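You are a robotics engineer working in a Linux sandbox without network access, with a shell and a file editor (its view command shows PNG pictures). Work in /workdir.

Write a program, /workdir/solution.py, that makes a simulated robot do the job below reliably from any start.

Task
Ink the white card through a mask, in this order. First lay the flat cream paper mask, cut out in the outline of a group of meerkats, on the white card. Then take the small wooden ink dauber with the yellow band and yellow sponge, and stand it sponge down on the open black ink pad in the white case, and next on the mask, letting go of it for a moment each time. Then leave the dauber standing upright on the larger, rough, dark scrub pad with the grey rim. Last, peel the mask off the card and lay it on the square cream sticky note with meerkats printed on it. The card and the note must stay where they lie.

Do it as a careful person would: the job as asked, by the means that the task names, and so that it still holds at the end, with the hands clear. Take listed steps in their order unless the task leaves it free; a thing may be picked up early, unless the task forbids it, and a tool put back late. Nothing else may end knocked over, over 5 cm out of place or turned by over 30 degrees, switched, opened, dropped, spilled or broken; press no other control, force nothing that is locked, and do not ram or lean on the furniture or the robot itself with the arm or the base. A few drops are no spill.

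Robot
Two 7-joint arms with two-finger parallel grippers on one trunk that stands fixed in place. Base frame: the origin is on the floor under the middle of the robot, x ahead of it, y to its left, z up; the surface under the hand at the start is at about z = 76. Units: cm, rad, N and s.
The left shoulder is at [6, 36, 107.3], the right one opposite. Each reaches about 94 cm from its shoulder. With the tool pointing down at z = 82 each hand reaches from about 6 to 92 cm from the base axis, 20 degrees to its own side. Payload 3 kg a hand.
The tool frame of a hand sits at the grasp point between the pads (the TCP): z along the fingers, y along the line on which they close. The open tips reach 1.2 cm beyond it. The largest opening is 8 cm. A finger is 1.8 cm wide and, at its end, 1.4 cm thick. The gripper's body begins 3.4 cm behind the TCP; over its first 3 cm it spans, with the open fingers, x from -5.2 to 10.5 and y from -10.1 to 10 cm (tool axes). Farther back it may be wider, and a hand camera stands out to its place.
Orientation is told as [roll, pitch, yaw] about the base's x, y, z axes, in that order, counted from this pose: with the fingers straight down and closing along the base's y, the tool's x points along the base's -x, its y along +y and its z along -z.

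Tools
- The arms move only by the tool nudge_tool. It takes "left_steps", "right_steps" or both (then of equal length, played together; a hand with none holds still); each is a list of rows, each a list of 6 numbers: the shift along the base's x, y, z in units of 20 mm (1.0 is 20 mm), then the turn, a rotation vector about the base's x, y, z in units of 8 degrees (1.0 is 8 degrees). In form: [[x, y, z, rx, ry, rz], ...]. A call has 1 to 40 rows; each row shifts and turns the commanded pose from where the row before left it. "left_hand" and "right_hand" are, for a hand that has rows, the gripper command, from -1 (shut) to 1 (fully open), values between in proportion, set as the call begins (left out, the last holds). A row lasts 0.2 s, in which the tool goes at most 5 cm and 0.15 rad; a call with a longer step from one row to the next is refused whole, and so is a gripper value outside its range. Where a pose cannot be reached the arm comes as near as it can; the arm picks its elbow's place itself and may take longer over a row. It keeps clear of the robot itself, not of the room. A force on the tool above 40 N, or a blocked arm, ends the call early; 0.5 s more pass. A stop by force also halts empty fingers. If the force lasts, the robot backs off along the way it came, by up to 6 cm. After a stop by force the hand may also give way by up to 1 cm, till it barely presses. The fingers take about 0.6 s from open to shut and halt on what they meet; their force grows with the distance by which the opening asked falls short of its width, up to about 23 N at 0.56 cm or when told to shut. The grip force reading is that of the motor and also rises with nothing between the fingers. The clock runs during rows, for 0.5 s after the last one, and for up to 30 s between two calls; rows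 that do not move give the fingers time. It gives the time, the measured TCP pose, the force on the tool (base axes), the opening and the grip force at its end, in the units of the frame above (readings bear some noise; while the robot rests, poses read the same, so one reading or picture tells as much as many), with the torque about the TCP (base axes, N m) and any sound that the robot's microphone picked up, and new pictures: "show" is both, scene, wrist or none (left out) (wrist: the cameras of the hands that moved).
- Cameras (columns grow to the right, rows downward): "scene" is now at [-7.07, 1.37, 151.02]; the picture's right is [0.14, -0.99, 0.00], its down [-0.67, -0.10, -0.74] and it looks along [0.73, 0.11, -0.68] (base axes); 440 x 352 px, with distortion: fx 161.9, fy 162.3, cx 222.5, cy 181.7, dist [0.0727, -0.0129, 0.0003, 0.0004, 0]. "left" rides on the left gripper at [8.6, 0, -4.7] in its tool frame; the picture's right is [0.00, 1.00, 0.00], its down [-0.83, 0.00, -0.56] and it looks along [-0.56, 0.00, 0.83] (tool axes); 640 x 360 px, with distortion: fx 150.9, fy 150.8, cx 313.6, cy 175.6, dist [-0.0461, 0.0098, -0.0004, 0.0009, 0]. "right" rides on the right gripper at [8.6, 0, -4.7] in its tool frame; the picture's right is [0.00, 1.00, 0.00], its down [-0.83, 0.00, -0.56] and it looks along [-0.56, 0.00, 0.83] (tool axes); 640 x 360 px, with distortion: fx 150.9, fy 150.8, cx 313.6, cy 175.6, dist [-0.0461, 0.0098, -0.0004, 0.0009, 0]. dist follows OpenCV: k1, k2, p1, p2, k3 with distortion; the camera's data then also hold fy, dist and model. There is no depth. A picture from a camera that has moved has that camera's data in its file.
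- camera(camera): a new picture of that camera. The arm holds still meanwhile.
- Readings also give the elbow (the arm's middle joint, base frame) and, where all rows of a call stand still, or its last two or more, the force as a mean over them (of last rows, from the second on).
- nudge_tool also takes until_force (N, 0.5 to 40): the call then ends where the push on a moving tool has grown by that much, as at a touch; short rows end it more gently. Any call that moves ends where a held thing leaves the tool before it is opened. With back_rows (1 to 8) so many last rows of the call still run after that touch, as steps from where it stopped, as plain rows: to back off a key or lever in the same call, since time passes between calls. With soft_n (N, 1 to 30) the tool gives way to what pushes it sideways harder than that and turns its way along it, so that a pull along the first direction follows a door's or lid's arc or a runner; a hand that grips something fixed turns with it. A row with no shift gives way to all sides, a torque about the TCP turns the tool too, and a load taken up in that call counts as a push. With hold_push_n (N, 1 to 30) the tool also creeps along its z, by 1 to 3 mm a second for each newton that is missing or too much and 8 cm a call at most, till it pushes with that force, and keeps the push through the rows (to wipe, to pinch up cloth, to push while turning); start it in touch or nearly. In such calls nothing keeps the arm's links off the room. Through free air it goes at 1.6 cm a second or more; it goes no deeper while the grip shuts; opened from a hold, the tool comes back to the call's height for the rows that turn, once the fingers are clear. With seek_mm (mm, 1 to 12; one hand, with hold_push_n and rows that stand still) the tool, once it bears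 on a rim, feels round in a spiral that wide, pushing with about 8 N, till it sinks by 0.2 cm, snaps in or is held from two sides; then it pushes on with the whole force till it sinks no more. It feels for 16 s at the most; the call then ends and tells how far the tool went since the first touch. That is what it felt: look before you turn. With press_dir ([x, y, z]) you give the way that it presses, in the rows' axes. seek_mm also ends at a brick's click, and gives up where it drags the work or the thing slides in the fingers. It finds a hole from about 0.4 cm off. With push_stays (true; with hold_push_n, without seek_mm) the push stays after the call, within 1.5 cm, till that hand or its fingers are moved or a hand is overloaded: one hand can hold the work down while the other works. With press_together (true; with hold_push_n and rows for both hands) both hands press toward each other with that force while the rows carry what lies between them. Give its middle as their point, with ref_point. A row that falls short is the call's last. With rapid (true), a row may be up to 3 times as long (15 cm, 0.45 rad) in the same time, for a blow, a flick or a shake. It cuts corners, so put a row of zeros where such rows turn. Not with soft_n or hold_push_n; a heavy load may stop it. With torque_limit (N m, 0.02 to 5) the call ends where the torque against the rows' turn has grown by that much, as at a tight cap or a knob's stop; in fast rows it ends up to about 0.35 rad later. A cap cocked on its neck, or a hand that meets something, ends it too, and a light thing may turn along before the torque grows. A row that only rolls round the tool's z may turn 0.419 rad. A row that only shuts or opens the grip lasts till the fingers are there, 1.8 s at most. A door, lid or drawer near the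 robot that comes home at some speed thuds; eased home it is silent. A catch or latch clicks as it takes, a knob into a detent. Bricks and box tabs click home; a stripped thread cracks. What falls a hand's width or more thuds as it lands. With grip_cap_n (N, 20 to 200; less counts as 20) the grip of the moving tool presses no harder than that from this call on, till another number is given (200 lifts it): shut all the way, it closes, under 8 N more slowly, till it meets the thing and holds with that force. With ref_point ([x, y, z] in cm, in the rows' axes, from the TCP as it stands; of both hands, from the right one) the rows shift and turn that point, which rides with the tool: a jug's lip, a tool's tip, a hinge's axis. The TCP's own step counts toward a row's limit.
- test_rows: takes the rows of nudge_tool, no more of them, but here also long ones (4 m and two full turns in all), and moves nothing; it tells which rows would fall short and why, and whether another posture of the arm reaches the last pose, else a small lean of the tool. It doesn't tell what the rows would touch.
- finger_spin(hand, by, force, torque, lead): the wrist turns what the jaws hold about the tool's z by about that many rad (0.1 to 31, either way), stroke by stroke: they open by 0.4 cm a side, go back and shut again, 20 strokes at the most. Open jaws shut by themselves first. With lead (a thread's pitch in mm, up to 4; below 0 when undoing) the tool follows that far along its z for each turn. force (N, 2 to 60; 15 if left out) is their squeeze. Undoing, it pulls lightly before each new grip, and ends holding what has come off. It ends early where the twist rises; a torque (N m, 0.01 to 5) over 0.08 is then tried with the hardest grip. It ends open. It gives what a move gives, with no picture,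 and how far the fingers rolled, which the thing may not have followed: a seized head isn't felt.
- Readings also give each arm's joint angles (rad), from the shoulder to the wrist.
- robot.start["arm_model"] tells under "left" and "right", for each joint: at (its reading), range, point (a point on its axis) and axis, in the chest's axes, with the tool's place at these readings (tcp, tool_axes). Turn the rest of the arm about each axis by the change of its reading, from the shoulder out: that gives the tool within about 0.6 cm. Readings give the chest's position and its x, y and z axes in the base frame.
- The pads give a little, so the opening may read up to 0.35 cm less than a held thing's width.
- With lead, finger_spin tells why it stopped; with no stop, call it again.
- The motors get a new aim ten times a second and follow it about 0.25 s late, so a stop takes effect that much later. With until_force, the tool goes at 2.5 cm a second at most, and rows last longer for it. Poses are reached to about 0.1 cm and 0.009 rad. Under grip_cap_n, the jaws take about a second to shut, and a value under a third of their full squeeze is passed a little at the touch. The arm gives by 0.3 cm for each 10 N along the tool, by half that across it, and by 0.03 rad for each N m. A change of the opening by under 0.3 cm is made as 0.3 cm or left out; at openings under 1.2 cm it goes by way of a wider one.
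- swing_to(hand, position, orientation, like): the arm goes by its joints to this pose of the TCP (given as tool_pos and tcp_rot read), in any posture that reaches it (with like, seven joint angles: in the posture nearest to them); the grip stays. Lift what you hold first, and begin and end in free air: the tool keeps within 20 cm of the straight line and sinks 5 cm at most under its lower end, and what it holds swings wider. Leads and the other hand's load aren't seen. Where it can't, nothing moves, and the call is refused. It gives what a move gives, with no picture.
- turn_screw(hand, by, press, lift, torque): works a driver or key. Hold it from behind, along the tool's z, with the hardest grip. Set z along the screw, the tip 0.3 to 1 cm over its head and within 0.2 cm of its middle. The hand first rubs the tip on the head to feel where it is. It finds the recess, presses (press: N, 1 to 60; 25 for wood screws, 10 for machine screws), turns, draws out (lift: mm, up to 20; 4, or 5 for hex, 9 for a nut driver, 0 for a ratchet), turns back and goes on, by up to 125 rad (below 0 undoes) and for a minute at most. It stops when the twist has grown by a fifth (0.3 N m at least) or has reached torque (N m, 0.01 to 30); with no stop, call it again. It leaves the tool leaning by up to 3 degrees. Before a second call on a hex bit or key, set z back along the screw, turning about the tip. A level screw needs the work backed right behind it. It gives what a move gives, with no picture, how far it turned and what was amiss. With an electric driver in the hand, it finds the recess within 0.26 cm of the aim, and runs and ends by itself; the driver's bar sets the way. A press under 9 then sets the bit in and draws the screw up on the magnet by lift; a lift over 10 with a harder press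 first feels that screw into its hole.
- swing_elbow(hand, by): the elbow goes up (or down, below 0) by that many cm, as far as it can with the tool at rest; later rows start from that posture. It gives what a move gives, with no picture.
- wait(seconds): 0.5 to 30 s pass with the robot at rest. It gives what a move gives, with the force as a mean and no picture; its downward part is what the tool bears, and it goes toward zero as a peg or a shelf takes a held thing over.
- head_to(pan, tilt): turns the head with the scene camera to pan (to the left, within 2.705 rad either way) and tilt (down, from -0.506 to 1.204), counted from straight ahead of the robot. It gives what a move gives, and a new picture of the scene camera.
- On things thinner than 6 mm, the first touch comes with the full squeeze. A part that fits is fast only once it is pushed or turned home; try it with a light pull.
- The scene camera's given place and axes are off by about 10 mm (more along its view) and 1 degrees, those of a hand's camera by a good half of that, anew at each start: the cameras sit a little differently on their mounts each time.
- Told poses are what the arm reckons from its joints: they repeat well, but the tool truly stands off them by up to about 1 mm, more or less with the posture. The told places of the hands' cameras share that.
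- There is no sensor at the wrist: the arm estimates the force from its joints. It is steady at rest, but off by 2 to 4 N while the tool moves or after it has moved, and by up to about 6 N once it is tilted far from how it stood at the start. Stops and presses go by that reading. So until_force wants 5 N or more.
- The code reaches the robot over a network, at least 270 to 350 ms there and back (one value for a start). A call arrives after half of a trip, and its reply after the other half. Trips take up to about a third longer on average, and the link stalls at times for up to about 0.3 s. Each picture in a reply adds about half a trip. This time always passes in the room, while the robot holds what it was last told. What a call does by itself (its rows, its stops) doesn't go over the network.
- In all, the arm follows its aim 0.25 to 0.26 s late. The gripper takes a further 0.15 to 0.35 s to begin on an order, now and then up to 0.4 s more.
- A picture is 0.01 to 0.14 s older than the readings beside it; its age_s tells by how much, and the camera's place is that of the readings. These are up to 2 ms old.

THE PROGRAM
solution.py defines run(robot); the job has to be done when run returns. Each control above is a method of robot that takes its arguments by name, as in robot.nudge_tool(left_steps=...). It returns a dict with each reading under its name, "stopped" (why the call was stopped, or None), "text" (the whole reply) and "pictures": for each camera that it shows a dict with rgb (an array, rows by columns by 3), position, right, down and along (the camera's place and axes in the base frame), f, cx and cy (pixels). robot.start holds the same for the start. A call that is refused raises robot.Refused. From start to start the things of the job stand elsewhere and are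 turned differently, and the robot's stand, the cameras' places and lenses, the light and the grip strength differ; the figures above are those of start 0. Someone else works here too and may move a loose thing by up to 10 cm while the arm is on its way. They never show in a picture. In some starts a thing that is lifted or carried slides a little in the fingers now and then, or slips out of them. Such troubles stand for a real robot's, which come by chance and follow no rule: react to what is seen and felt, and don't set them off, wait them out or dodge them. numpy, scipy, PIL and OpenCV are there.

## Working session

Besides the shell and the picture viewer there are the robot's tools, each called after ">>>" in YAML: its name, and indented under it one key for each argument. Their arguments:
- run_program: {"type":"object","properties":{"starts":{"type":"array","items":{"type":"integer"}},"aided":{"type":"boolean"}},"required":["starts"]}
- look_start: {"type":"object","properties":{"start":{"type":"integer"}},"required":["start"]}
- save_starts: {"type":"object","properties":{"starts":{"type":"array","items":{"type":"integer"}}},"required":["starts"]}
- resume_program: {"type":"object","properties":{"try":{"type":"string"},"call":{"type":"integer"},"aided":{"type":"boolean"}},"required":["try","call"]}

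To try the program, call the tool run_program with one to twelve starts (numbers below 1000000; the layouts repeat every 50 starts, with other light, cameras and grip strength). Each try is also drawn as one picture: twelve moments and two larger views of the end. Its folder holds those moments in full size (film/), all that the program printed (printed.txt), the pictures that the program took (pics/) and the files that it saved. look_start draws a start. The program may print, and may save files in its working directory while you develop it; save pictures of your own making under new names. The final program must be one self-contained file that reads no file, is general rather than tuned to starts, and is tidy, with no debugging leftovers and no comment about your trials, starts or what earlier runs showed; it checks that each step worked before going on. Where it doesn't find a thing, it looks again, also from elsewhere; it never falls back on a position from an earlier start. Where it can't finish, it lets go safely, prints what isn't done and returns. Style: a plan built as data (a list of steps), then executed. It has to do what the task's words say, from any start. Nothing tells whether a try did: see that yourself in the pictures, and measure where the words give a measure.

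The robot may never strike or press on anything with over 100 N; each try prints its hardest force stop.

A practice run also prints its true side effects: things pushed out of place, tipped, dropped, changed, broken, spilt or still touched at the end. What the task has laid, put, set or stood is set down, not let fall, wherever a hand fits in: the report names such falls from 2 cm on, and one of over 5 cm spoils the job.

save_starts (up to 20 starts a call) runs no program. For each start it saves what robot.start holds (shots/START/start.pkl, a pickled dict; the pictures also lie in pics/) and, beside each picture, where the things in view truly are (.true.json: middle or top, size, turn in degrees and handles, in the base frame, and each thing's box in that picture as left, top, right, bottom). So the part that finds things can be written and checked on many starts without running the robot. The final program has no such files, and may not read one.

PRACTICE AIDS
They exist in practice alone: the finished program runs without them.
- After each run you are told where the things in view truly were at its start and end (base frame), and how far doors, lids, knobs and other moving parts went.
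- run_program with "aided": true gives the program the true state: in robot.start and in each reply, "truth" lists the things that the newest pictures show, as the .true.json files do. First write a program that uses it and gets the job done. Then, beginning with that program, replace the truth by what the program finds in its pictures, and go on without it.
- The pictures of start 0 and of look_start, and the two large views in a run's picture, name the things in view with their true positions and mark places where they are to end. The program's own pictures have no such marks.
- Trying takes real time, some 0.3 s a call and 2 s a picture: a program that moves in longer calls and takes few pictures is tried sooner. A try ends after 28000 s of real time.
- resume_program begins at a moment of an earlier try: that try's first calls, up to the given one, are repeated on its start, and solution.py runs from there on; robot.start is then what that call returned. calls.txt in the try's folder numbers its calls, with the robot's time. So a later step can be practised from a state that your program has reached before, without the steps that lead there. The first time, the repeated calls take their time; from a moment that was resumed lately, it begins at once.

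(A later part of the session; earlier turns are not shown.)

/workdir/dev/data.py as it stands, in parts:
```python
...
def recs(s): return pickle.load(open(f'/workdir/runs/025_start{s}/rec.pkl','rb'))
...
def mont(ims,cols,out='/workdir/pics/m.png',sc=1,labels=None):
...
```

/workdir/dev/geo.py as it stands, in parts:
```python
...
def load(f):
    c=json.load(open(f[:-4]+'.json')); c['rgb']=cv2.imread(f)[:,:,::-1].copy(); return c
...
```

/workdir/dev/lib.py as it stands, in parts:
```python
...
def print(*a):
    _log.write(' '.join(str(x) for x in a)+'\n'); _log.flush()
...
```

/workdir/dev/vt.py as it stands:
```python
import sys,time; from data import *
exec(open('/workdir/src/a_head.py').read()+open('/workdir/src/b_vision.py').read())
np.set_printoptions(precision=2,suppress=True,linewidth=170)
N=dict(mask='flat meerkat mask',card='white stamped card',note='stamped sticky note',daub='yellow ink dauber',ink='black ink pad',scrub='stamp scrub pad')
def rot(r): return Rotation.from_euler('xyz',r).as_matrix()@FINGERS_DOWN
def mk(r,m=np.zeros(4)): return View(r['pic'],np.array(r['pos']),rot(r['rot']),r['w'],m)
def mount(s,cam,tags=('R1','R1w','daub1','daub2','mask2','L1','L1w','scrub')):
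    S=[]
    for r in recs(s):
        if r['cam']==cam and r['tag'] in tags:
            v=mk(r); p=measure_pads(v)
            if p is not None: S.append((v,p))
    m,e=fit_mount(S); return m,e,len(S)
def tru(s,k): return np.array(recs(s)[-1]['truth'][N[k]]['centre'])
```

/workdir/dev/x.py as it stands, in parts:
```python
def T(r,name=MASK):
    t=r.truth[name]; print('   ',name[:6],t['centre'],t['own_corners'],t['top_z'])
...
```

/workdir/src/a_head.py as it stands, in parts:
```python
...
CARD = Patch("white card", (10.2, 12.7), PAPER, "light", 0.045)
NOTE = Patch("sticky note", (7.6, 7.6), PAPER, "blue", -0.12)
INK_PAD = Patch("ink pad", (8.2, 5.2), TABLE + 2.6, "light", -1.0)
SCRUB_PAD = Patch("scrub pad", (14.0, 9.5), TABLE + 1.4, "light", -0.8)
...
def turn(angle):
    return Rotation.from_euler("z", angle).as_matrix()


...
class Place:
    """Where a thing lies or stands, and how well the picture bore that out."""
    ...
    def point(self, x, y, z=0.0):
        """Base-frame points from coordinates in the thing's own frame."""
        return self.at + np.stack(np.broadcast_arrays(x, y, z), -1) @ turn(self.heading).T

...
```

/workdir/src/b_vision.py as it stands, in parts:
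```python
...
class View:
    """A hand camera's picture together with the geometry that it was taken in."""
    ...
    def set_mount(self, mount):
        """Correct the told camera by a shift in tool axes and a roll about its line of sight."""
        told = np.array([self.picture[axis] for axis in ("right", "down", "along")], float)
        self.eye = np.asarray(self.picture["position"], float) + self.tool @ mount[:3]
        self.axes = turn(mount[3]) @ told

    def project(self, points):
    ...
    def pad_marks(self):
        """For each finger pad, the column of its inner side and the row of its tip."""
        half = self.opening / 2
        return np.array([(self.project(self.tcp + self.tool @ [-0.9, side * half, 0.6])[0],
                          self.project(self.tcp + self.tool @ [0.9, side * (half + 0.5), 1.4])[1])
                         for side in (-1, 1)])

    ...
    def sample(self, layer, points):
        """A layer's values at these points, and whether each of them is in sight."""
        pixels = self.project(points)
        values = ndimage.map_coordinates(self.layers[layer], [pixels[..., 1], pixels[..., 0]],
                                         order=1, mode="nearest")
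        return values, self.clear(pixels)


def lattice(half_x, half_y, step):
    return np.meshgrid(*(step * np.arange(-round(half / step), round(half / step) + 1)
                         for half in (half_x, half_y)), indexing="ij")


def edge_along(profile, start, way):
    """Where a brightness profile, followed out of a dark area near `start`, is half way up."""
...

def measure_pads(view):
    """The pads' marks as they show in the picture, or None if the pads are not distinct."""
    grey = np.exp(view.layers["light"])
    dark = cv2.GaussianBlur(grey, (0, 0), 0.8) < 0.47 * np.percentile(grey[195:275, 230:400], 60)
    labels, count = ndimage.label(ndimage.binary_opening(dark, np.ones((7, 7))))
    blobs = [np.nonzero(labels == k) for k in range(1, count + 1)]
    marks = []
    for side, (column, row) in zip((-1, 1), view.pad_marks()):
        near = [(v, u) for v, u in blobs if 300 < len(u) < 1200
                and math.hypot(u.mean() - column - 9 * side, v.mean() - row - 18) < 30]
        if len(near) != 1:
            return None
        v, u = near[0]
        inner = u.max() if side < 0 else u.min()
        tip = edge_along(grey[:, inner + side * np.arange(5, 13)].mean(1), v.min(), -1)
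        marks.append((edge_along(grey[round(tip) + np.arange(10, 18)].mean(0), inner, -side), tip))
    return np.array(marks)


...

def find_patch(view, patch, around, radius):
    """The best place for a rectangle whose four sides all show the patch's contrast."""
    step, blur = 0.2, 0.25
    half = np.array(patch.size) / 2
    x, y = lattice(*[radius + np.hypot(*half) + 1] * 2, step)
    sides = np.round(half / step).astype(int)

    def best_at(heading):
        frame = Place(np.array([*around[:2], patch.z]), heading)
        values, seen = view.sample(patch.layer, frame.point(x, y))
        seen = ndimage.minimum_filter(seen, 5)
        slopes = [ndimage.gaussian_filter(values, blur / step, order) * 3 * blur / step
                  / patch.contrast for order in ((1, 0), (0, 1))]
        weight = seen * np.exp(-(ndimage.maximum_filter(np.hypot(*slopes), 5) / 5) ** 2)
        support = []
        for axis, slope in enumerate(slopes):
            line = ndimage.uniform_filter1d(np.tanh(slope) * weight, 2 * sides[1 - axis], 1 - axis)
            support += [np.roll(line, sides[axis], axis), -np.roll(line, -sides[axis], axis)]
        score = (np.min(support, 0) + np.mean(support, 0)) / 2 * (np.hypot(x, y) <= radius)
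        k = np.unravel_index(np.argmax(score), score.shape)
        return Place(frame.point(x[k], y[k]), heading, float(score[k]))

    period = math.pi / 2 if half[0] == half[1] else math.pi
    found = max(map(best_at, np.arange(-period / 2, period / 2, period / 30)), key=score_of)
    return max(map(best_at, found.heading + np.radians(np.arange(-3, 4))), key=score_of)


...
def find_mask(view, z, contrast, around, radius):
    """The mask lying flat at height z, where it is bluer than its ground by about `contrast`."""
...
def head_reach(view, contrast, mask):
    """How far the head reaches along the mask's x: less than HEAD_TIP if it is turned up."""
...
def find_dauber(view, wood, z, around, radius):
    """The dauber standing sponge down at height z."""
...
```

```bash
cd /workdir/dev; sed -i 's/side \* (half + 0.5), 1.4\]/side * (half + 0.5), 1.0]/' ../src/b_vision.py; cat > t2.py <<'E'
from vt import *
for s in STARTS:
  for cam in ('right',):
    m,e,n=mount(s,cam); o=f'{s:2d} '
    for r in recs(s):
        if r['cam']==cam and r['tag'] in ('R1','R1w','daub1','daub2','mask1','mask2','card'):
            v=mk(r,m); p=measure_pads(v)
            o+=f" |{r['w']:.2f} "+('none' if p is None else ' '.join('%.1f'%a for a in (p-v.pad_marks()).T.ravel()))
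    print(o)
E
python3 t2.py
```

```text
 2  |8.00 0.1 -0.2 0.1 0.1 |4.00 -0.6 0.1 -0.2 -0.3 |8.00 -0.1 -0.3 -0.3 -0.2 |5.01 -0.3 0.1 -0.0 0.0 |4.71 none |4.71 1.2 1.3 0.5 0.4 |4.71 1.4 1.6 0.7 0.6
 5  |8.00 0.3 -0.6 0.1 -0.1 |4.00 -0.3 0.2 -0.4 -0.3 |8.00 0.1 0.6 -0.1 -0.1 |4.99 0.0 0.8 -0.1 0.1 |4.70 -1.4 -1.3 0.7 0.8 |4.70 -1.5 -1.4 0.6 0.8 |4.70 none
22  |8.02 none |3.99 -0.4 -0.0 0.2 0.4 |8.02 none |5.02 -0.1 -0.4 0.1 0.0 |4.71 none |4.71 1.4 1.1 -0.4 -0.5 |4.71 none
27  |8.00 0.4 0.5 0.1 0.2 |4.00 none |8.00 -0.2 -0.2 -0.2 -0.2 |5.00 0.3 0.4 -0.7 -0.7 |4.72 none |4.72 -1.3 -1.6 0.8 1.0 |4.72 none
33  |8.01 -0.1 0.0 -0.5 -0.0 |4.00 9.0 -0.1 4.0 -0.2 |8.01 none |4.99 -0.8 -0.0 -0.4 -0.3 |4.71 -0.2 -0.3 1.8 1.9 |4.71 0.1 0.0 1.4 1.6 |4.71 -0.3 -0.5 1.0 1.2
26  |7.99 0.1 0.3 -0.1 0.3 |4.00 0.1 0.1 -0.3 -0.2 |7.99 10.2 0.2 0.4 -0.1 |5.00 -0.3 -0.1 -0.3 -0.3 |4.70 -2.1 -1.8 -0.1 -0.2 |4.70 -2.0 -1.9 0.5 0.6 |4.70 -2.1 -1.8 0.7 0.7
14  |7.99 0.1 0.1 -0.4 -0.4 |4.00 -0.4 -10.4 -0.3 0.8 |7.99 0.1 0.2 -0.0 -0.2 |5.00 0.3 0.6 0.1 -0.1 |4.70 -0.4 -1.0 0.9 0.7 |4.70 -0.2 -0.5 1.1 0.8 |4.70 none
38  |8.00 none |4.00 0.2 0.6 0.0 0.0 |8.00 0.1 -0.1 -0.0 -0.0 |5.00 -0.0 0.3 0.5 0.5 |4.70 -1.6 -15.1 -0.2 -13.9 |4.70 -1.4 -0.6 -0.5 -0.6 |4.70 none
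 9  |7.99 -0.2 -0.2 0.2 0.2 |4.00 none |7.99 -0.1 -0.1 -0.4 -0.3 |5.00 0.2 0.2 0.2 0.2 |4.72 0.4 0.6 -0.3 -0.2 |4.72 0.8 0.9 -1.1 -0.9 |4.72 none
13  |8.00 0.0 0.1 0.2 0.2 |4.00 -0.2 0.1 -0.1 -0.2 |8.00 0.2 0.0 -0.1 -0.1 |5.00 0.2 0.3 -0.3 -0.3 |4.70 -0.1 -0.1 1.6 1.6 |4.70 -0.5 -0.8 1.0 1.1 |4.70 none
 6  |7.99 0.2 0.3 0.6 0.5 |4.01 none |7.99 -0.1 -0.0 0.8 0.7 |5.00 -0.1 -0.2 -0.1 -0.2 |4.69 -1.7 -1.4 -0.3 -0.1 |4.69 -1.7 -1.3 -0.6 -0.4 |4.69 -1.0 -0.8 -0.3 -0.2
 0  |7.99 -0.3 0.0 1.6 0.6 |4.00 -0.8 -0.3 0.7 0.1 |7.99 7.5 -0.1 -0.4 -0.0 |5.00 6.4 0.1 -5.7 -0.2 |4.70 -0.9 0.2 -0.2 -0.9 |4.70 -0.3 0.6 0.0 -0.6 |4.70 -0.9 0.2 0.1 -0.5
```

```bash
cd /workdir/dev; cat > t3.py <<'E'
from vt import *
np.set_printoptions(precision=3)
for s in [5,26]:
    for r in recs(s):
        if r['cam']=='right':
            v=mk(r); print(s,r['tag'],r['pos'],r['rot'],(v.eye-v.tcp)@v.tool,(v.axes@v.tool)[[0,2]].ravel())
E
python3 t3.py
```

```text
5 start [55.57, -25.74, 108.34] [0.0, 0.0, -0.002] [ 8.57   0.113 -4.68 ] [ 0.     1.    -0.    -0.563  0.     0.826]
5 R1 [38.01, -20.02, 99.96] [0.002, 0.0, -0.002] [ 8.55   0.122 -4.64 ] [ 0.     1.     0.002 -0.563 -0.001  0.826]
5 R1w [38.03, -19.9, 100.06] [0.002, 0.0, -0.002] [ 8.58   0.092 -4.66 ] [ 0.     1.     0.002 -0.563 -0.001  0.826]
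5 R2 [61.94, -18.1, 99.94] [-0.002, -0.004, 0.007] [ 8.561  0.101 -4.694] [ 0.001  1.     0.    -0.563  0.     0.827]
5 ink [71.28, -21.15, 90.07] [-0.002, 0.003, 0.0] [ 8.564  0.131 -4.675] [ 0.     1.     0.001 -0.562 -0.     0.827]
5 daub1 [52.44, -23.42, 90.01] [-0.002, 0.003, 0.0] [ 8.564  0.121 -4.655] [-0.     1.     0.    -0.562 -0.001  0.827]
5 daub2 [50.54, -23.37, 83.48] [0.005, -0.004, -0.002] [ 8.561  0.116 -4.694] [ 0.001  1.    -0.    -0.561  0.001  0.827]
5 mask1 [47.09, -1.42, 85.99] [0.002, 0.002, 1.572] [ 8.469 -0.02  -4.683] [ 0.002  1.     0.001 -0.562  0.     0.827]
5 mask2 [47.25, -5.5, 78.57] [0.002, 0.002, 1.572] [ 8.469 -0.02  -4.673] [ 0.002  1.     0.001 -0.562 -0.     0.827]
5 card [60.93, 3.58, 88.0] [0.0, 0.0, 1.572] [ 8.46 -0.03 -4.68] [ 0.002  1.     0.001 -0.561  0.     0.828]
5 note [58.79, -11.3, 88.01] [-0.005, 0.0, 1.566] [ 8.48  -0.024 -4.65 ] [ 0.001  1.     0.    -0.562  0.     0.827]
26 start [46.77, -30.12, 99.35] [0.0, 0.0, 0.0] [ 8.54  0.09 -4.65] [-0.     1.    -0.001 -0.564  0.001  0.826]
26 R1 [38.05, -20.0, 99.99] [0.0, 0.0, 0.0] [ 8.57  0.09 -4.69] [ 0.     1.    -0.001 -0.564  0.001  0.826]
26 R1w [37.93, -19.98, 99.99] [0.0, 0.0, 0.0] [ 8.54  0.09 -4.66] [-0.     1.    -0.001 -0.564  0.001  0.826]
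26 R2 [62.05, -18.08, 99.97] [0.0, 0.0, 0.0] [ 8.56  0.09 -4.68] [-0.     1.    -0.001 -0.564  0.001  0.826]
26 ink [66.32, -21.15, 90.0] [0.0, 0.0, 0.0] [ 8.59  0.1  -4.67] [ 0.     1.    -0.001 -0.564  0.001  0.826]
26 daub1 [36.78, -32.27, 90.01] [0.0, 0.0, 0.0] [ 8.59  0.07 -4.69] [-0.001  1.    -0.001 -0.564  0.001  0.826]
26 daub2 [34.81, -32.31, 83.53] [0.0, 0.0, 0.0] [ 8.56  0.07 -4.67] [-0.     1.    -0.001 -0.564  0.001  0.826]
26 mask1 [42.22, -1.43, 86.08] [-0.002, 0.001, 1.571] [ 8.515 -0.018 -4.661] [-0.001  1.     0.001 -0.563 -0.002  0.827]
26 mask2 [42.18, -5.56, 78.57] [-0.002, 0.001, 1.571] [ 8.475 -0.018 -4.672] [-0.001  1.     0.001 -0.563 -0.002  0.826]
26 card [55.93, 3.55, 87.94] [0.003, -0.002, 1.569] [ 8.481 -0.031 -4.687] [ 0.     1.     0.001 -0.563 -0.001  0.826]
26 note [53.77, -11.28, 88.05] [0.0, 0.003, 1.571] [ 8.494 -0.008 -4.685] [-0.001  1.     0.002 -0.563 -0.002  0.826]
```

```bash
cd /workdir/src; python3 - <<'E'
s=open('b_vision.py').read()
s=s.replace('''        """Correct the told camera by a shift in tool axes and a roll about its line of sight."""
        told = np.array([self.picture[axis] for axis in ("right", "down", "along")], float)
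        self.eye = np.asarray(self.picture["position"], float) + self.tool @ mount[:3]
        self.axes = turn(mount[3]) @ told
''','''        """Put the camera at a place in the tool frame, with a roll about its line of sight."""
        if mount is None:
            mount = np.append((self.picture["position"] - self.tcp) @ self.tool, 0.0)
        told = np.array([self.picture[axis] for axis in ("right", "down", "along")], float)
        self.mount, self.eye = mount, self.tcp + self.tool @ mount[:3]
        self.axes = turn(mount[3]) @ told
''')
a=s.index('def measure_pads'); b=s.index('def find_patch')
s=s[:a]+'''def find_mount(view):
    """The camera's mount as the black finger pads show it, or None if they are not distinct."""
    grey = np.exp(view.layers["light"])
    dark = cv2.GaussianBlur(grey, (0, 0), 0.8) < 0.47 * np.percentile(grey[195:275, 230:400], 60)
    labels, count = ndimage.label(ndimage.binary_opening(dark, np.ones((7, 7))))
    blobs = [np.nonzero(labels == k) for k in range(1, count + 1)]
    marks = []
    for side, (column, row) in zip((-1, 1), view.pad_marks()):
        near = [(v, u) for v, u in blobs if 250 < len(u) < 1400
                and math.hypot(u.mean() - column - 9 * side, v.mean() - row - 18) < 36]
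        if len(near) != 1:
            return None
        v, u = near[0]
        inner = u.max() if side < 0 else u.min()
        tip = edge_along(grey[:, inner + side * np.arange(5, 13)].mean(1), v.min(), -1)
        marks.append((edge_along(grey[round(tip) + np.arange(10, 18)].mean(0), inner, -side), tip))

    def misfit(mount):
        view.set_mount(mount)
        return np.append(view.pad_marks() - marks, 15 * mount[3])

    return optimize.least_squares(misfit, view.mount).x


'''+s[b:]
open('b_vision.py','w').write(s)
E
cd ../dev; python3 - <<'E'
s=open('vt.py').read()
a=s.index('def mk(')
s=s[:a]+'''def mk(r,m=None): return View(r['pic'],np.array(r['pos']),rot(r['rot']),r['w'],m)
def mounts(s,cam): return [(r['tag'],find_mount(mk(r))) for r in recs(s) if r['cam']==cam]
def mount(s,cam): return np.median([m for t,m in mounts(s,cam) if m is not None],0)
def tru(s,k): return np.array(recs(s)[-1]['truth'][N[k]]['centre'])
'''
open('vt.py','w').write(s)
E
cat > t1.py <<'E'
from vt import *
E=[]
for s in STARTS:
    m=mount(s,'right'); o=f'{s:2d} {m} '+' '.join('--' if x is None else '%02d'%min(99,100*np.linalg.norm(x[:3]-m[:3])) for t,x in mounts(s,'right')); row=[]
    for tag in ('R1','card','mask1','mask2'):
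        v=mk(rec(s,tag),m); t=time.time(); p=find_mask(v,76.02,0.2,tru(s,'mask'),5); d=p.at[:2]-tru(s,'mask')[:2]
        o+=f' | {d}'; row+=list(d)
    print(o,'reach %.2f'%head_reach(v,0.2,p)); E.append(row)
print(np.median(E,0),np.std(E,0))
E
python3 t1.py
```

```text
 2 [ 9.58 -0.83 -4.46  0.  ] 99 03 13 00 01 00 10 99 06 05 -- | [-0.4   0.07] | [-0.13 -0.3 ] | [-0.04 -0.18] | [-0.08 -0.15] reach 2.82
 5 [ 9.33 -0.41 -5.7   0.01] 02 12 06 00 00 00 06 -- 04 -- -- | [-0.09  0.14] | [-0.1  -0.33] | [ 0.01 -0.21] | [ 0.02 -0.14] reach 2.86
22 [ 8.73  0.42 -3.99 -0.  ] 03 -- -- 05 05 -- 00 99 00 01 -- | [ 0.33 -0.02] | [0.07 0.11] | [ 0.01 -0.02] | [ 0.03 -0.09] reach 2.80
27 [ 9.28 -0.14 -5.21  0.  ] 90 00 -- 01 00 00 05 -- 01 -- 00 | [-0.15 -0.11] | [-0.07 -0.15] | [-0.03 -0.2 ] | [-0.01 -0.16] reach 2.80
33 [ 8.25  0.41 -4.8  -0.  ] 99 -- 99 01 01 -- 06 01 -- 02 -- | [-0.32  0.01] | [-0.18 -0.22] | [-0.05 -0.19] | [-0.02 -0.1 ] reach 2.80
26 [ 8.31  0.22 -4.53  0.  ] 01 03 00 00 01 99 01 06 05 05 -- | [-0.27  0.23] | [-0.13 -0.32] | [ 0.   -0.17] | [ 0.01 -0.09] reach 2.86
14 [ 8.97 -0.07 -5.02 -0.01] 16 03 99 05 02 01 03 -- 04 -- -- | [-0.27  0.2 ] | [-0.05 -0.12] | [-0.08 -0.04] | [-0.1 -0. ] reach 2.84
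38 [ 8.69  0.58 -4.5  -0.01] 05 -- -- 00 00 00 05 -- 06 -- -- | [-0.19 -0.28] | [-0.06 -0.08] | [-0.05 -0.16] | [-0.07 -0.07] reach 2.82
 9 [ 9.46 -0.38 -5.97 -0.  ] 00 -- -- 00 02 00 00 -- 04 -- -- | [-0.18 -0.04] | [-0.09 -0.02] | [-0.03 -0.1 ] | [-0.02 -0.01] reach 2.80
13 [ 9.54 -0.09 -5.94  0.  ] 02 02 -- 00 00 00 04 -- 05 -- 00 | [-0.3  -0.07] | [-0.05 -0.13] | [ 0.01 -0.13] | [-0.03 -0.  ] reach 2.80
 6 [ 9.54  0.22 -5.86  0.01] 52 -- -- 01 01 01 01 05 03 -- 03 | [-0.45 -0.06] | [-0.21 -0.24] | [-0.06 -0.26] | [-0.07 -0.12] reach 2.82
 0 [ 8.53  0.48 -4.73  0.  ] 01 02 06 02 02 73 99 04 03 03 -- | [-0.41 -0.1 ] | [-0.07 -0.17] | [-0.06 -0.16] | [-0.04 -0.16] reach 2.80
[-0.27 -0.03 -0.08 -0.16 -0.04 -0.17 -0.03 -0.09] [0.2  0.14 0.07 0.13 0.03 0.07 0.04 0.06]
```

```bash
cd /workdir/dev; sed -i 's/side \* (half + 0.5), 1.0\]/side * (half + 0.5), 0.92]/' ../src/b_vision.py; cat > t4.py <<'E'
from vt import *
ims=[]
for s in (5,2):
    m=mount(s,'right'); v=mk(rec(s,'ink'),m); x,y=lattice(9,9,0.05); p=Place(tru(s,'ink')*[1,1,0]+[0,0,78.6],math.radians(6)); ims.append(np.exp(v.sample('light',p.point(x,y))[0]))
    m=mount(s,'left'); v=mk(rec(s,'scrub'),m); p=Place(tru(s,'scrub')*[1,1,0]+[0,0,77.4],math.radians(recs(s)[-1]['truth'][N['scrub']]['yaw'])); ims.append(np.exp(v.sample('light',p.point(x,y))[0]))
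for i in ims:
    d=ndimage.label(cv2.GaussianBlur(i,(0,0),2)<(np.median(i[160:200,160:200])+np.percentile(i,70))/2*0.8)[0]; d=d==d[180,180]; print((np.nonzero(d[:,180])[0][[0,-1]]-180)*.05,(np.nonzero(d[180])[0][[0,-1]]-180)*.05,np.median(i[160:200,160:200]))
mont(ims,4)
E
python3 t4.py
```

```text
[-4.35  4.9 ] [-3.35  3.3 ] 60.314796
[-7.25  6.95] [-4.8  4.8] 76.24562
[-4.5   4.55] [-3.15  3.25] 77.09537
[-7.15  6.65] [-4.7   4.65] 50.126324
```

View /workdir/pics/m.png

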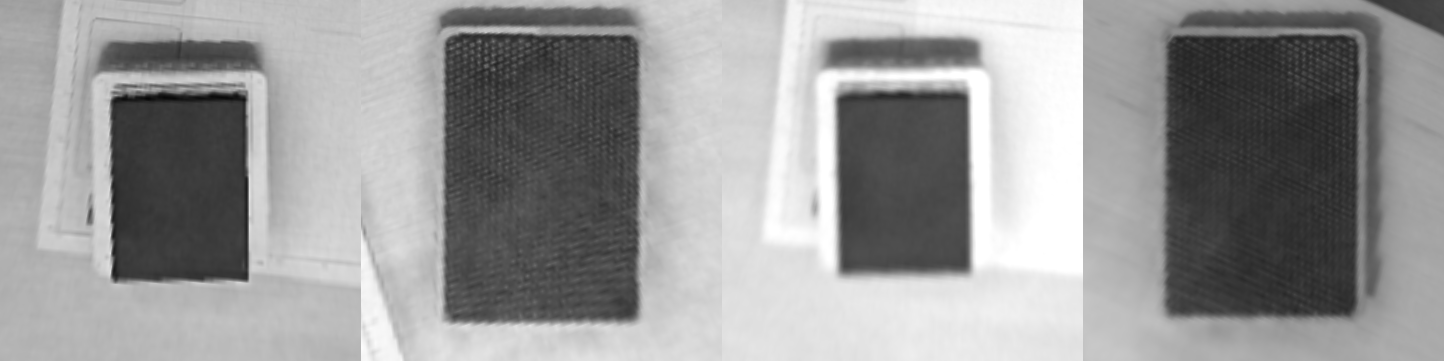

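```bash
cd /workdir/dev; sed -i 's/(8.2, 5.2)/(9.0, 6.5)/' ../src/a_head.py; cat > t5.py <<'E'
from vt import *
from multiprocessing import Pool
def job(s):
    M={c:mount(s,c) for c in ('left','right')}; out=[]
    for r in recs(s):
        if r['tag'] in ('R1w','L1w'): continue
        v=mk(r,M[r['cam']]); H=v.eye[2]-76; c=v.tcp.copy(); rad=min(30,1.3*H)
        wood=np.median(mk(rec(s,'R1' if r['cam']=='right' else 'L1'),None).layers['yellow'][20:120,150:500])
        for k,f in (('card',lambda:find_patch(v,CARD,c,rad)),('note',lambda:find_patch(v,NOTE,c,rad)),('ink',lambda:find_patch(v,INK_PAD,c,rad)),('scrub',lambda:find_patch(v,SCRUB_PAD,c,rad)),('daub',lambda:find_dauber(v,wood,76,c,rad)),('mask',lambda:find_mask(v,76.02,0.2,c,rad))):
            t=time.time(); p=f(); T=tru(s,k); out.append((k,s,r['tag']+r['cam'][0],p.score,p.at[:2]-T[:2],np.linalg.norm(T[:2]-c[:2])<rad-1,time.time()-t,math.degrees(p.heading)))
    return out
if __name__=='__main__':
    O=sum(Pool(2).map(job,STARTS),[]); pickle.dump(O,open('/tmp/O.pkl','wb'))
E
cat > t5r.py <<'E'
import pickle,numpy as np
np.set_printoptions(precision=2,suppress=True,linewidth=170)
O=pickle.load(open('/tmp/O.pkl','rb'))
for k in ('card','note','ink','scrub','daub','mask'):
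    A=[o for o in O if o[0]==k]; F=sorted([o for o in A if np.linalg.norm(o[4])>2],key=lambda o:-o[3])[:5]
    print(k,'time %.1f'%max(o[6] for o in A),'false:',[(o[1],o[2],round(o[3],2),o[4].round(0).tolist()) for o in F])
    for tag in ('startr','R1r','R2r','L1l','inkr','daub1r','daub2r','mask1r','cardr','noter','scrubl'):
        B=[o for o in A if o[2]==tag and o[5]]; G=[o for o in B if np.linalg.norm(o[4])<=2]
        if G: print('   ',tag,f'{len(G)}/{len(B)} score %.2f..%.2f'%(min(o[3] for o in G),max(o[3] for o in G)),'err',np.mean([o[4] for o in G],0),np.std([o[4] for o in G],0))
E
time OMP_NUM_THREADS=1 python3 t5.py; python3 t5r.py
```

```text
card time 1.9 false: [(22, 'startr', 0.45, [-3.0, -66.0]), (14, 'R1r', 0.41, [-2.0, -51.0]), (5, 'inkr', 0.41, [7.0, -35.0]), (38, 'startr', 0.4, [-3.0, -66.0]), (27, 'inkr', 0.39, [6.0, -36.0])]
    startr 4/5 score 0.55..0.61 err [-0.08  0.16] [0.07 0.08]
    R1r 3/4 score 0.50..0.58 err [-0.12  0.07] [0.03 0.31]
    R2r 7/11 score 0.50..0.55 err [-0.22  0.17] [0.14 0.09]
    L1l 1/1 score 0.53..0.53 err [ 0.26 -0.23] [0. 0.]
    daub1r 2/5 score 0.46..0.53 err [-0.26 -0.13] [0.16 0.04]
    mask1r 12/12 score 0.26..0.68 err [0.07 0.  ] [0.11 0.09]
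    cardr 12/12 score 0.62..0.69 err [-0.04 -0.03] [0.03 0.08]
    noter 10/12 score 0.19..0.47 err [-0.04  0.07] [0.56 0.18]
    scrubl 3/7 score 0.39..0.59 err [ 0.03 -0.5 ] [0.2  0.38]
note time 1.4 false: [(22, 'startr', 0.47, [12.0, -38.0]), (2, 'startr', 0.47, [12.0, -35.0]), (38, 'startr', 0.46, [11.0, -35.0]), (14, 'startr', 0.45, [12.0, -35.0]), (27, 'startr', 0.44, [12.0, -36.0])]
    startr 3/12 score 0.29..0.46 err [-0.06  0.06] [0.19 0.11]
    R1r 8/11 score 0.21..0.30 err [ 0.21 -0.06] [0.19 0.16]
    R2r 5/12 score 0.35..0.42 err [-0.12  0.05] [0.14 0.08]
    inkr 5/12 score 0.16..0.17 err [-0.05  0.08] [0.12 0.02]
    daub1r 2/6 score 0.24..0.25 err [0.36 0.04] [0.03 0.08]
    noter 11/12 score 0.32..0.49 err [ 0.06 -0.01] [0.03 0.05]
ink time 1.4 false: [(5, 'cardr', 0.35, [-0.0, 25.0]), (26, 'cardr', 0.35, [-1.0, 25.0]), (0, 'cardr', 0.33, [-1.0, 25.0]), (2, 'cardr', 0.33, [-1.0, 25.0]), (6, 'cardr', 0.33, [-1.0, 25.0])]
    startr 11/11 score 0.55..0.74 err [0.17 0.01] [0.33 0.19]
    R2r 12/12 score 0.57..0.77 err [0.13 0.06] [0.23 0.12]
    inkr 12/12 score 0.51..0.73 err [0.13 0.02] [0.13 0.07]
    daub1r 1/1 score 0.47..0.47 err [0.42 0.12] [0. 0.]
    noter 12/12 score 0.19..0.59 err [0.17 0.06] [0.07 0.13]
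scrub time 1.6 false: [(26, 'startr', 0.31, [36.0, -52.0]), (0, 'daub1r', 0.26, [35.0, -87.0]), (5, 'inkr', 0.26, [15.0, -20.0]), (6, 'inkr', 0.25, [27.0, -33.0]), (27, 'daub1r', 0.24, [19.0, -49.0])]
    L1l 12/12 score 0.56..0.76 err [-0.14 -0.15] [0.24 0.14]
    cardr 2/3 score 0.19..0.32 err [ 0.08 -0.26] [0.09 0.01]
    scrubl 12/12 score 0.68..0.78 err [-0.11 -0.04] [0.12 0.13]
daub time 0.3 false: [(0, 'inkr', 0.68, [1.0, 4.0]), (6, 'noter', 0.57, [4.0, -4.0]), (9, 'R2r', 0.54, [34.0, 18.0]), (26, 'R2r', 0.52, [34.0, 37.0]), (38, 'R2r', 0.5, [31.0, 48.0])]
    startr 7/11 score 0.90..0.95 err [-0.07  0.05] [0.18 0.19]
    R1r 11/11 score 0.73..0.96 err [ 0.02 -0.04] [0.17 0.28]
    R2r 3/5 score 0.93..0.95 err [-0.07 -0.14] [0.03 0.15]
    L1l 1/1 score 0.93..0.93 err [-0.37 -0.56] [0. 0.]
    daub1r 12/12 score 0.88..0.94 err [ 0.04 -0.02] [0.08 0.04]
    daub2r 12/12 score 0.87..0.92 err [ 0.23 -0.02] [0.05 0.04]
    mask1r 3/5 score 0.78..0.95 err [-0.22  0.03] [0.03 0.09]
    noter 5/5 score 0.93..0.96 err [-0.33 -0.03] [0.09 0.22]
mask time 1.2 false: [(27, 'scrubl', np.float64(0.71), [31.0, 43.0]), (14, 'scrubl', np.float64(0.69), [31.0, 44.0]), (6, 'scrubl', np.float64(0.68), [32.0, 43.0]), (27, 'R2r', np.float64(0.68), [23.0, -46.0]), (9, 'R2r', np.float64(0.68), [23.0, -46.0])]
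    startr 8/8 score 0.93..0.96 err [-0.24  0.11] [0.12 0.12]
    R1r 12/12 score 0.87..0.95 err [-0.15  0.02] [0.2  0.14]
    R2r 4/11 score 0.95..0.97 err [-0.23  0.02] [0.07 0.04]
    L1l 1/1 score 0.93..0.93 err [-0.17 -0.13] [0. 0.]
    daub1r 7/8 score 0.47..0.97 err [-0.34  0.07] [0.37 0.1 ]
    daub2r 3/5 score 0.49..0.97 err [-0.26 -0.49] [0.21 0.82]
    mask1r 12/12 score 0.96..0.97 err [-0.03 -0.09] [0.03 0.07]
    cardr 12/12 score 0.96..0.97 err [-0.12 -0.11] [0.07 0.13]
    noter 12/12 score 0.94..0.96 err [-0.08 -0.05] [0.11 0.11]
    scrubl 2/2 score 0.93..0.93 err [-0.28 -0.19] [0.   0.05]
real	5m22.331s
user	9m1.479s
sys	1m37.013s
```

```bash
cd /workdir/dev; cat > t6.py <<'E'
from vt import *
ims=[]
for s in STARTS:
    m=mount(s,'right'); v=mk(rec(s,'note'),m); x,y=lattice(7,7,0.1); p=Place(tru(s,'note')*[1,1,0]+[0,0,76.33])
    b,ok=v.sample('blue',p.point(x,y)); yl,_=v.sample('yellow',p.point(x,y)); l,_=v.sample('light',p.point(x,y)); i=(abs(x)<3.3)&(abs(y)<3.3); o=(abs(x)<3.3)&(abs(y)>4.3)&(abs(y)<5.5)
    print(s,'%.3f %.3f %.3f'%tuple(np.median(a[i])-np.median(a[o]) for a in (b,yl,l)),'light %.0f'%np.exp(np.median(l[i])),'wood y %.2f'%np.median(mk(rec(s,'R1'),None).layers['yellow'][20:120,150:500]),end='; ')
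    ims+=[(128+(b-np.median(b))*900)*ok,(128+(yl-np.median(yl))*900)*ok]
mont(ims,12)
E
python3 t6.py
cat > t7.py <<'E'
from vt import *
import vt
# dauber profile from the sharp close views: yellowness along the near side and silhouette half width
for s in (5,27,33,6,26):
    m=mount(s,'right'); v=mk(rec(s,'daub2'),m); c=tru(s,'daub')*[1,1,0]+[0,0,76]
    d=v.eye-c; d[2]=0; d/=np.linalg.norm(d); h=np.arange(3.0,5.01,0.1)
    print(s,(v.sample('yellow',c+d*0.92+h[:,None]*[0,0,1.0])[0]*10).round().astype(int),end=' ')
    h=np.arange(-0.4,1.3,0.1); print((v.sample('yellow',c+d*1.03+h[:,None]*[0,0,1.0])[0]*10).round().astype(int))
E
python3 t7.py
```

```text
2 -0.062 0.062 -0.009 light 250 wood y 0.15; 5 -0.068 0.067 -0.003 light 196 wood y 0.16; 22 -0.062 0.062 -0.007 light 251 wood y 0.13; 27 -0.070 0.070 -0.010 light 223 wood y 0.15; 33 -0.061 0.060 -0.001 light 208 wood y 0.14; 26 -0.063 0.063 -0.001 light 219 wood y 0.13; 14 -0.006 0.006 -0.004 light 259 wood y 0.14; 38 -0.025 0.025 0.002 light 259 wood y 0.12; 9 -0.063 0.062 -0.004 light 221 wood y 0.14; 13 -0.063 0.062 -0.013 light 234 wood y 0.17; 6 -0.062 0.061 -0.004 light 211 wood y 0.12; 0 -0.072 0.072 -0.002 light 213 wood y 0.13; 5 [ 4  4  4  4  4  4  4  4  4  5  7  9 10 10 10  9  7  5  4  3  3] [2 2 2 2 3 3 5 6 7 7 7 6 5 5 4 4 3]
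27 [4 4 4 4 4 4 4 4 5 6 7 8 9 9 9 7 6 4 4 3 3] [2 2 2 2 3 4 5 6 6 6 5 5 4 4 3 3 3]
33 [ 4  4  4  4  4  4  4  4  5  6  7  8  9 10  9  7  6  5  4  3  3] [2 2 2 3 4 5 6 6 6 6 6 5 4 4 3 3 3]
6 [4 4 4 4 4 4 4 4 5 6 7 8 9 9 8 6 5 4 3 3 3] [1 2 2 3 4 5 7 7 6 5 4 4 3 3 3 3 3]
26 [ 4  4  4  4  4  4  4  4  4  5  6  8  9 10 10  9  7  5  4  3  3] [1 1 2 2 3 4 6 7 8 8 7 6 5 5 4 4 3]
```

View /workdir/pics/m.png

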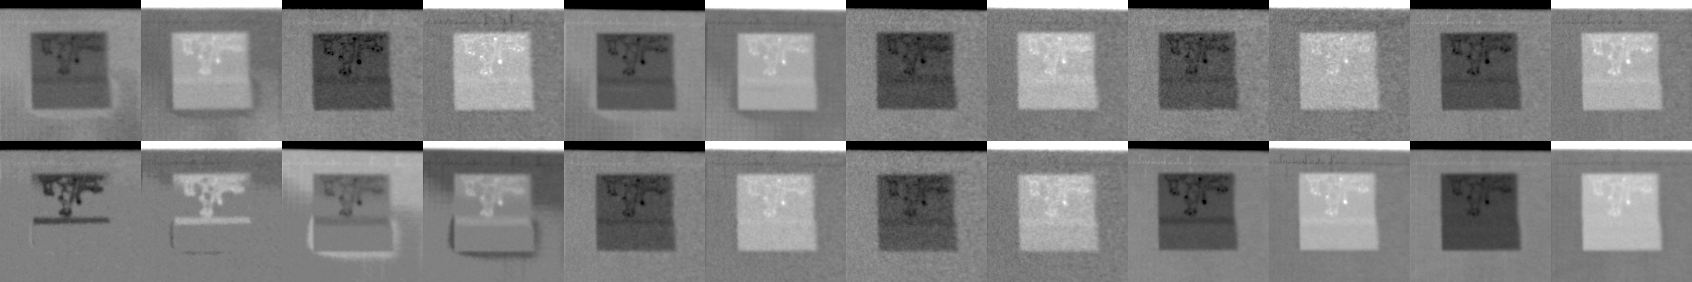

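```bash
cd /workdir/dev; cat > t8.py <<'E'
from vt import *
for s in (14,38,5):
    print(s,end=': ')
    for r in recs(s):
        if r['cam']=='right':
            im=r['pic']['rgb'].astype(float); print(r['tag'],'%.0f/%.0f'%(im.mean(),(255*(((im/255)**2.2).mean())**(1/2.2))),end='  ')
    print()
R=[r for r in recs(14) if r['tag'] in('R2','ink','mask1','mask2','card','note')]
mont([r['pic']['rgb'] for r in R],3,labels=[r['tag'] for r in R],sc=0.8)
E
python3 t8.py
```

```text
14: start 182/187  R1 192/197  R1w 205/210  R2 198/204  ink 171/179  daub1 153/169  daub2 128/148  mask1 149/160  mask2 184/192  card 174/182  note 186/197  
38: start 183/189  R1 157/163  R1w 178/184  R2 182/188  ink 148/155  daub1 198/202  daub2 161/168  mask1 149/161  mask2 170/178  card 139/148  note 179/191  
5: start 137/142  R1 139/146  R1w 136/142  R2 150/156  ink 142/149  daub1 162/168  daub2 146/152  mask1 122/133  mask2 131/139  card 135/142  note 134/144  
```

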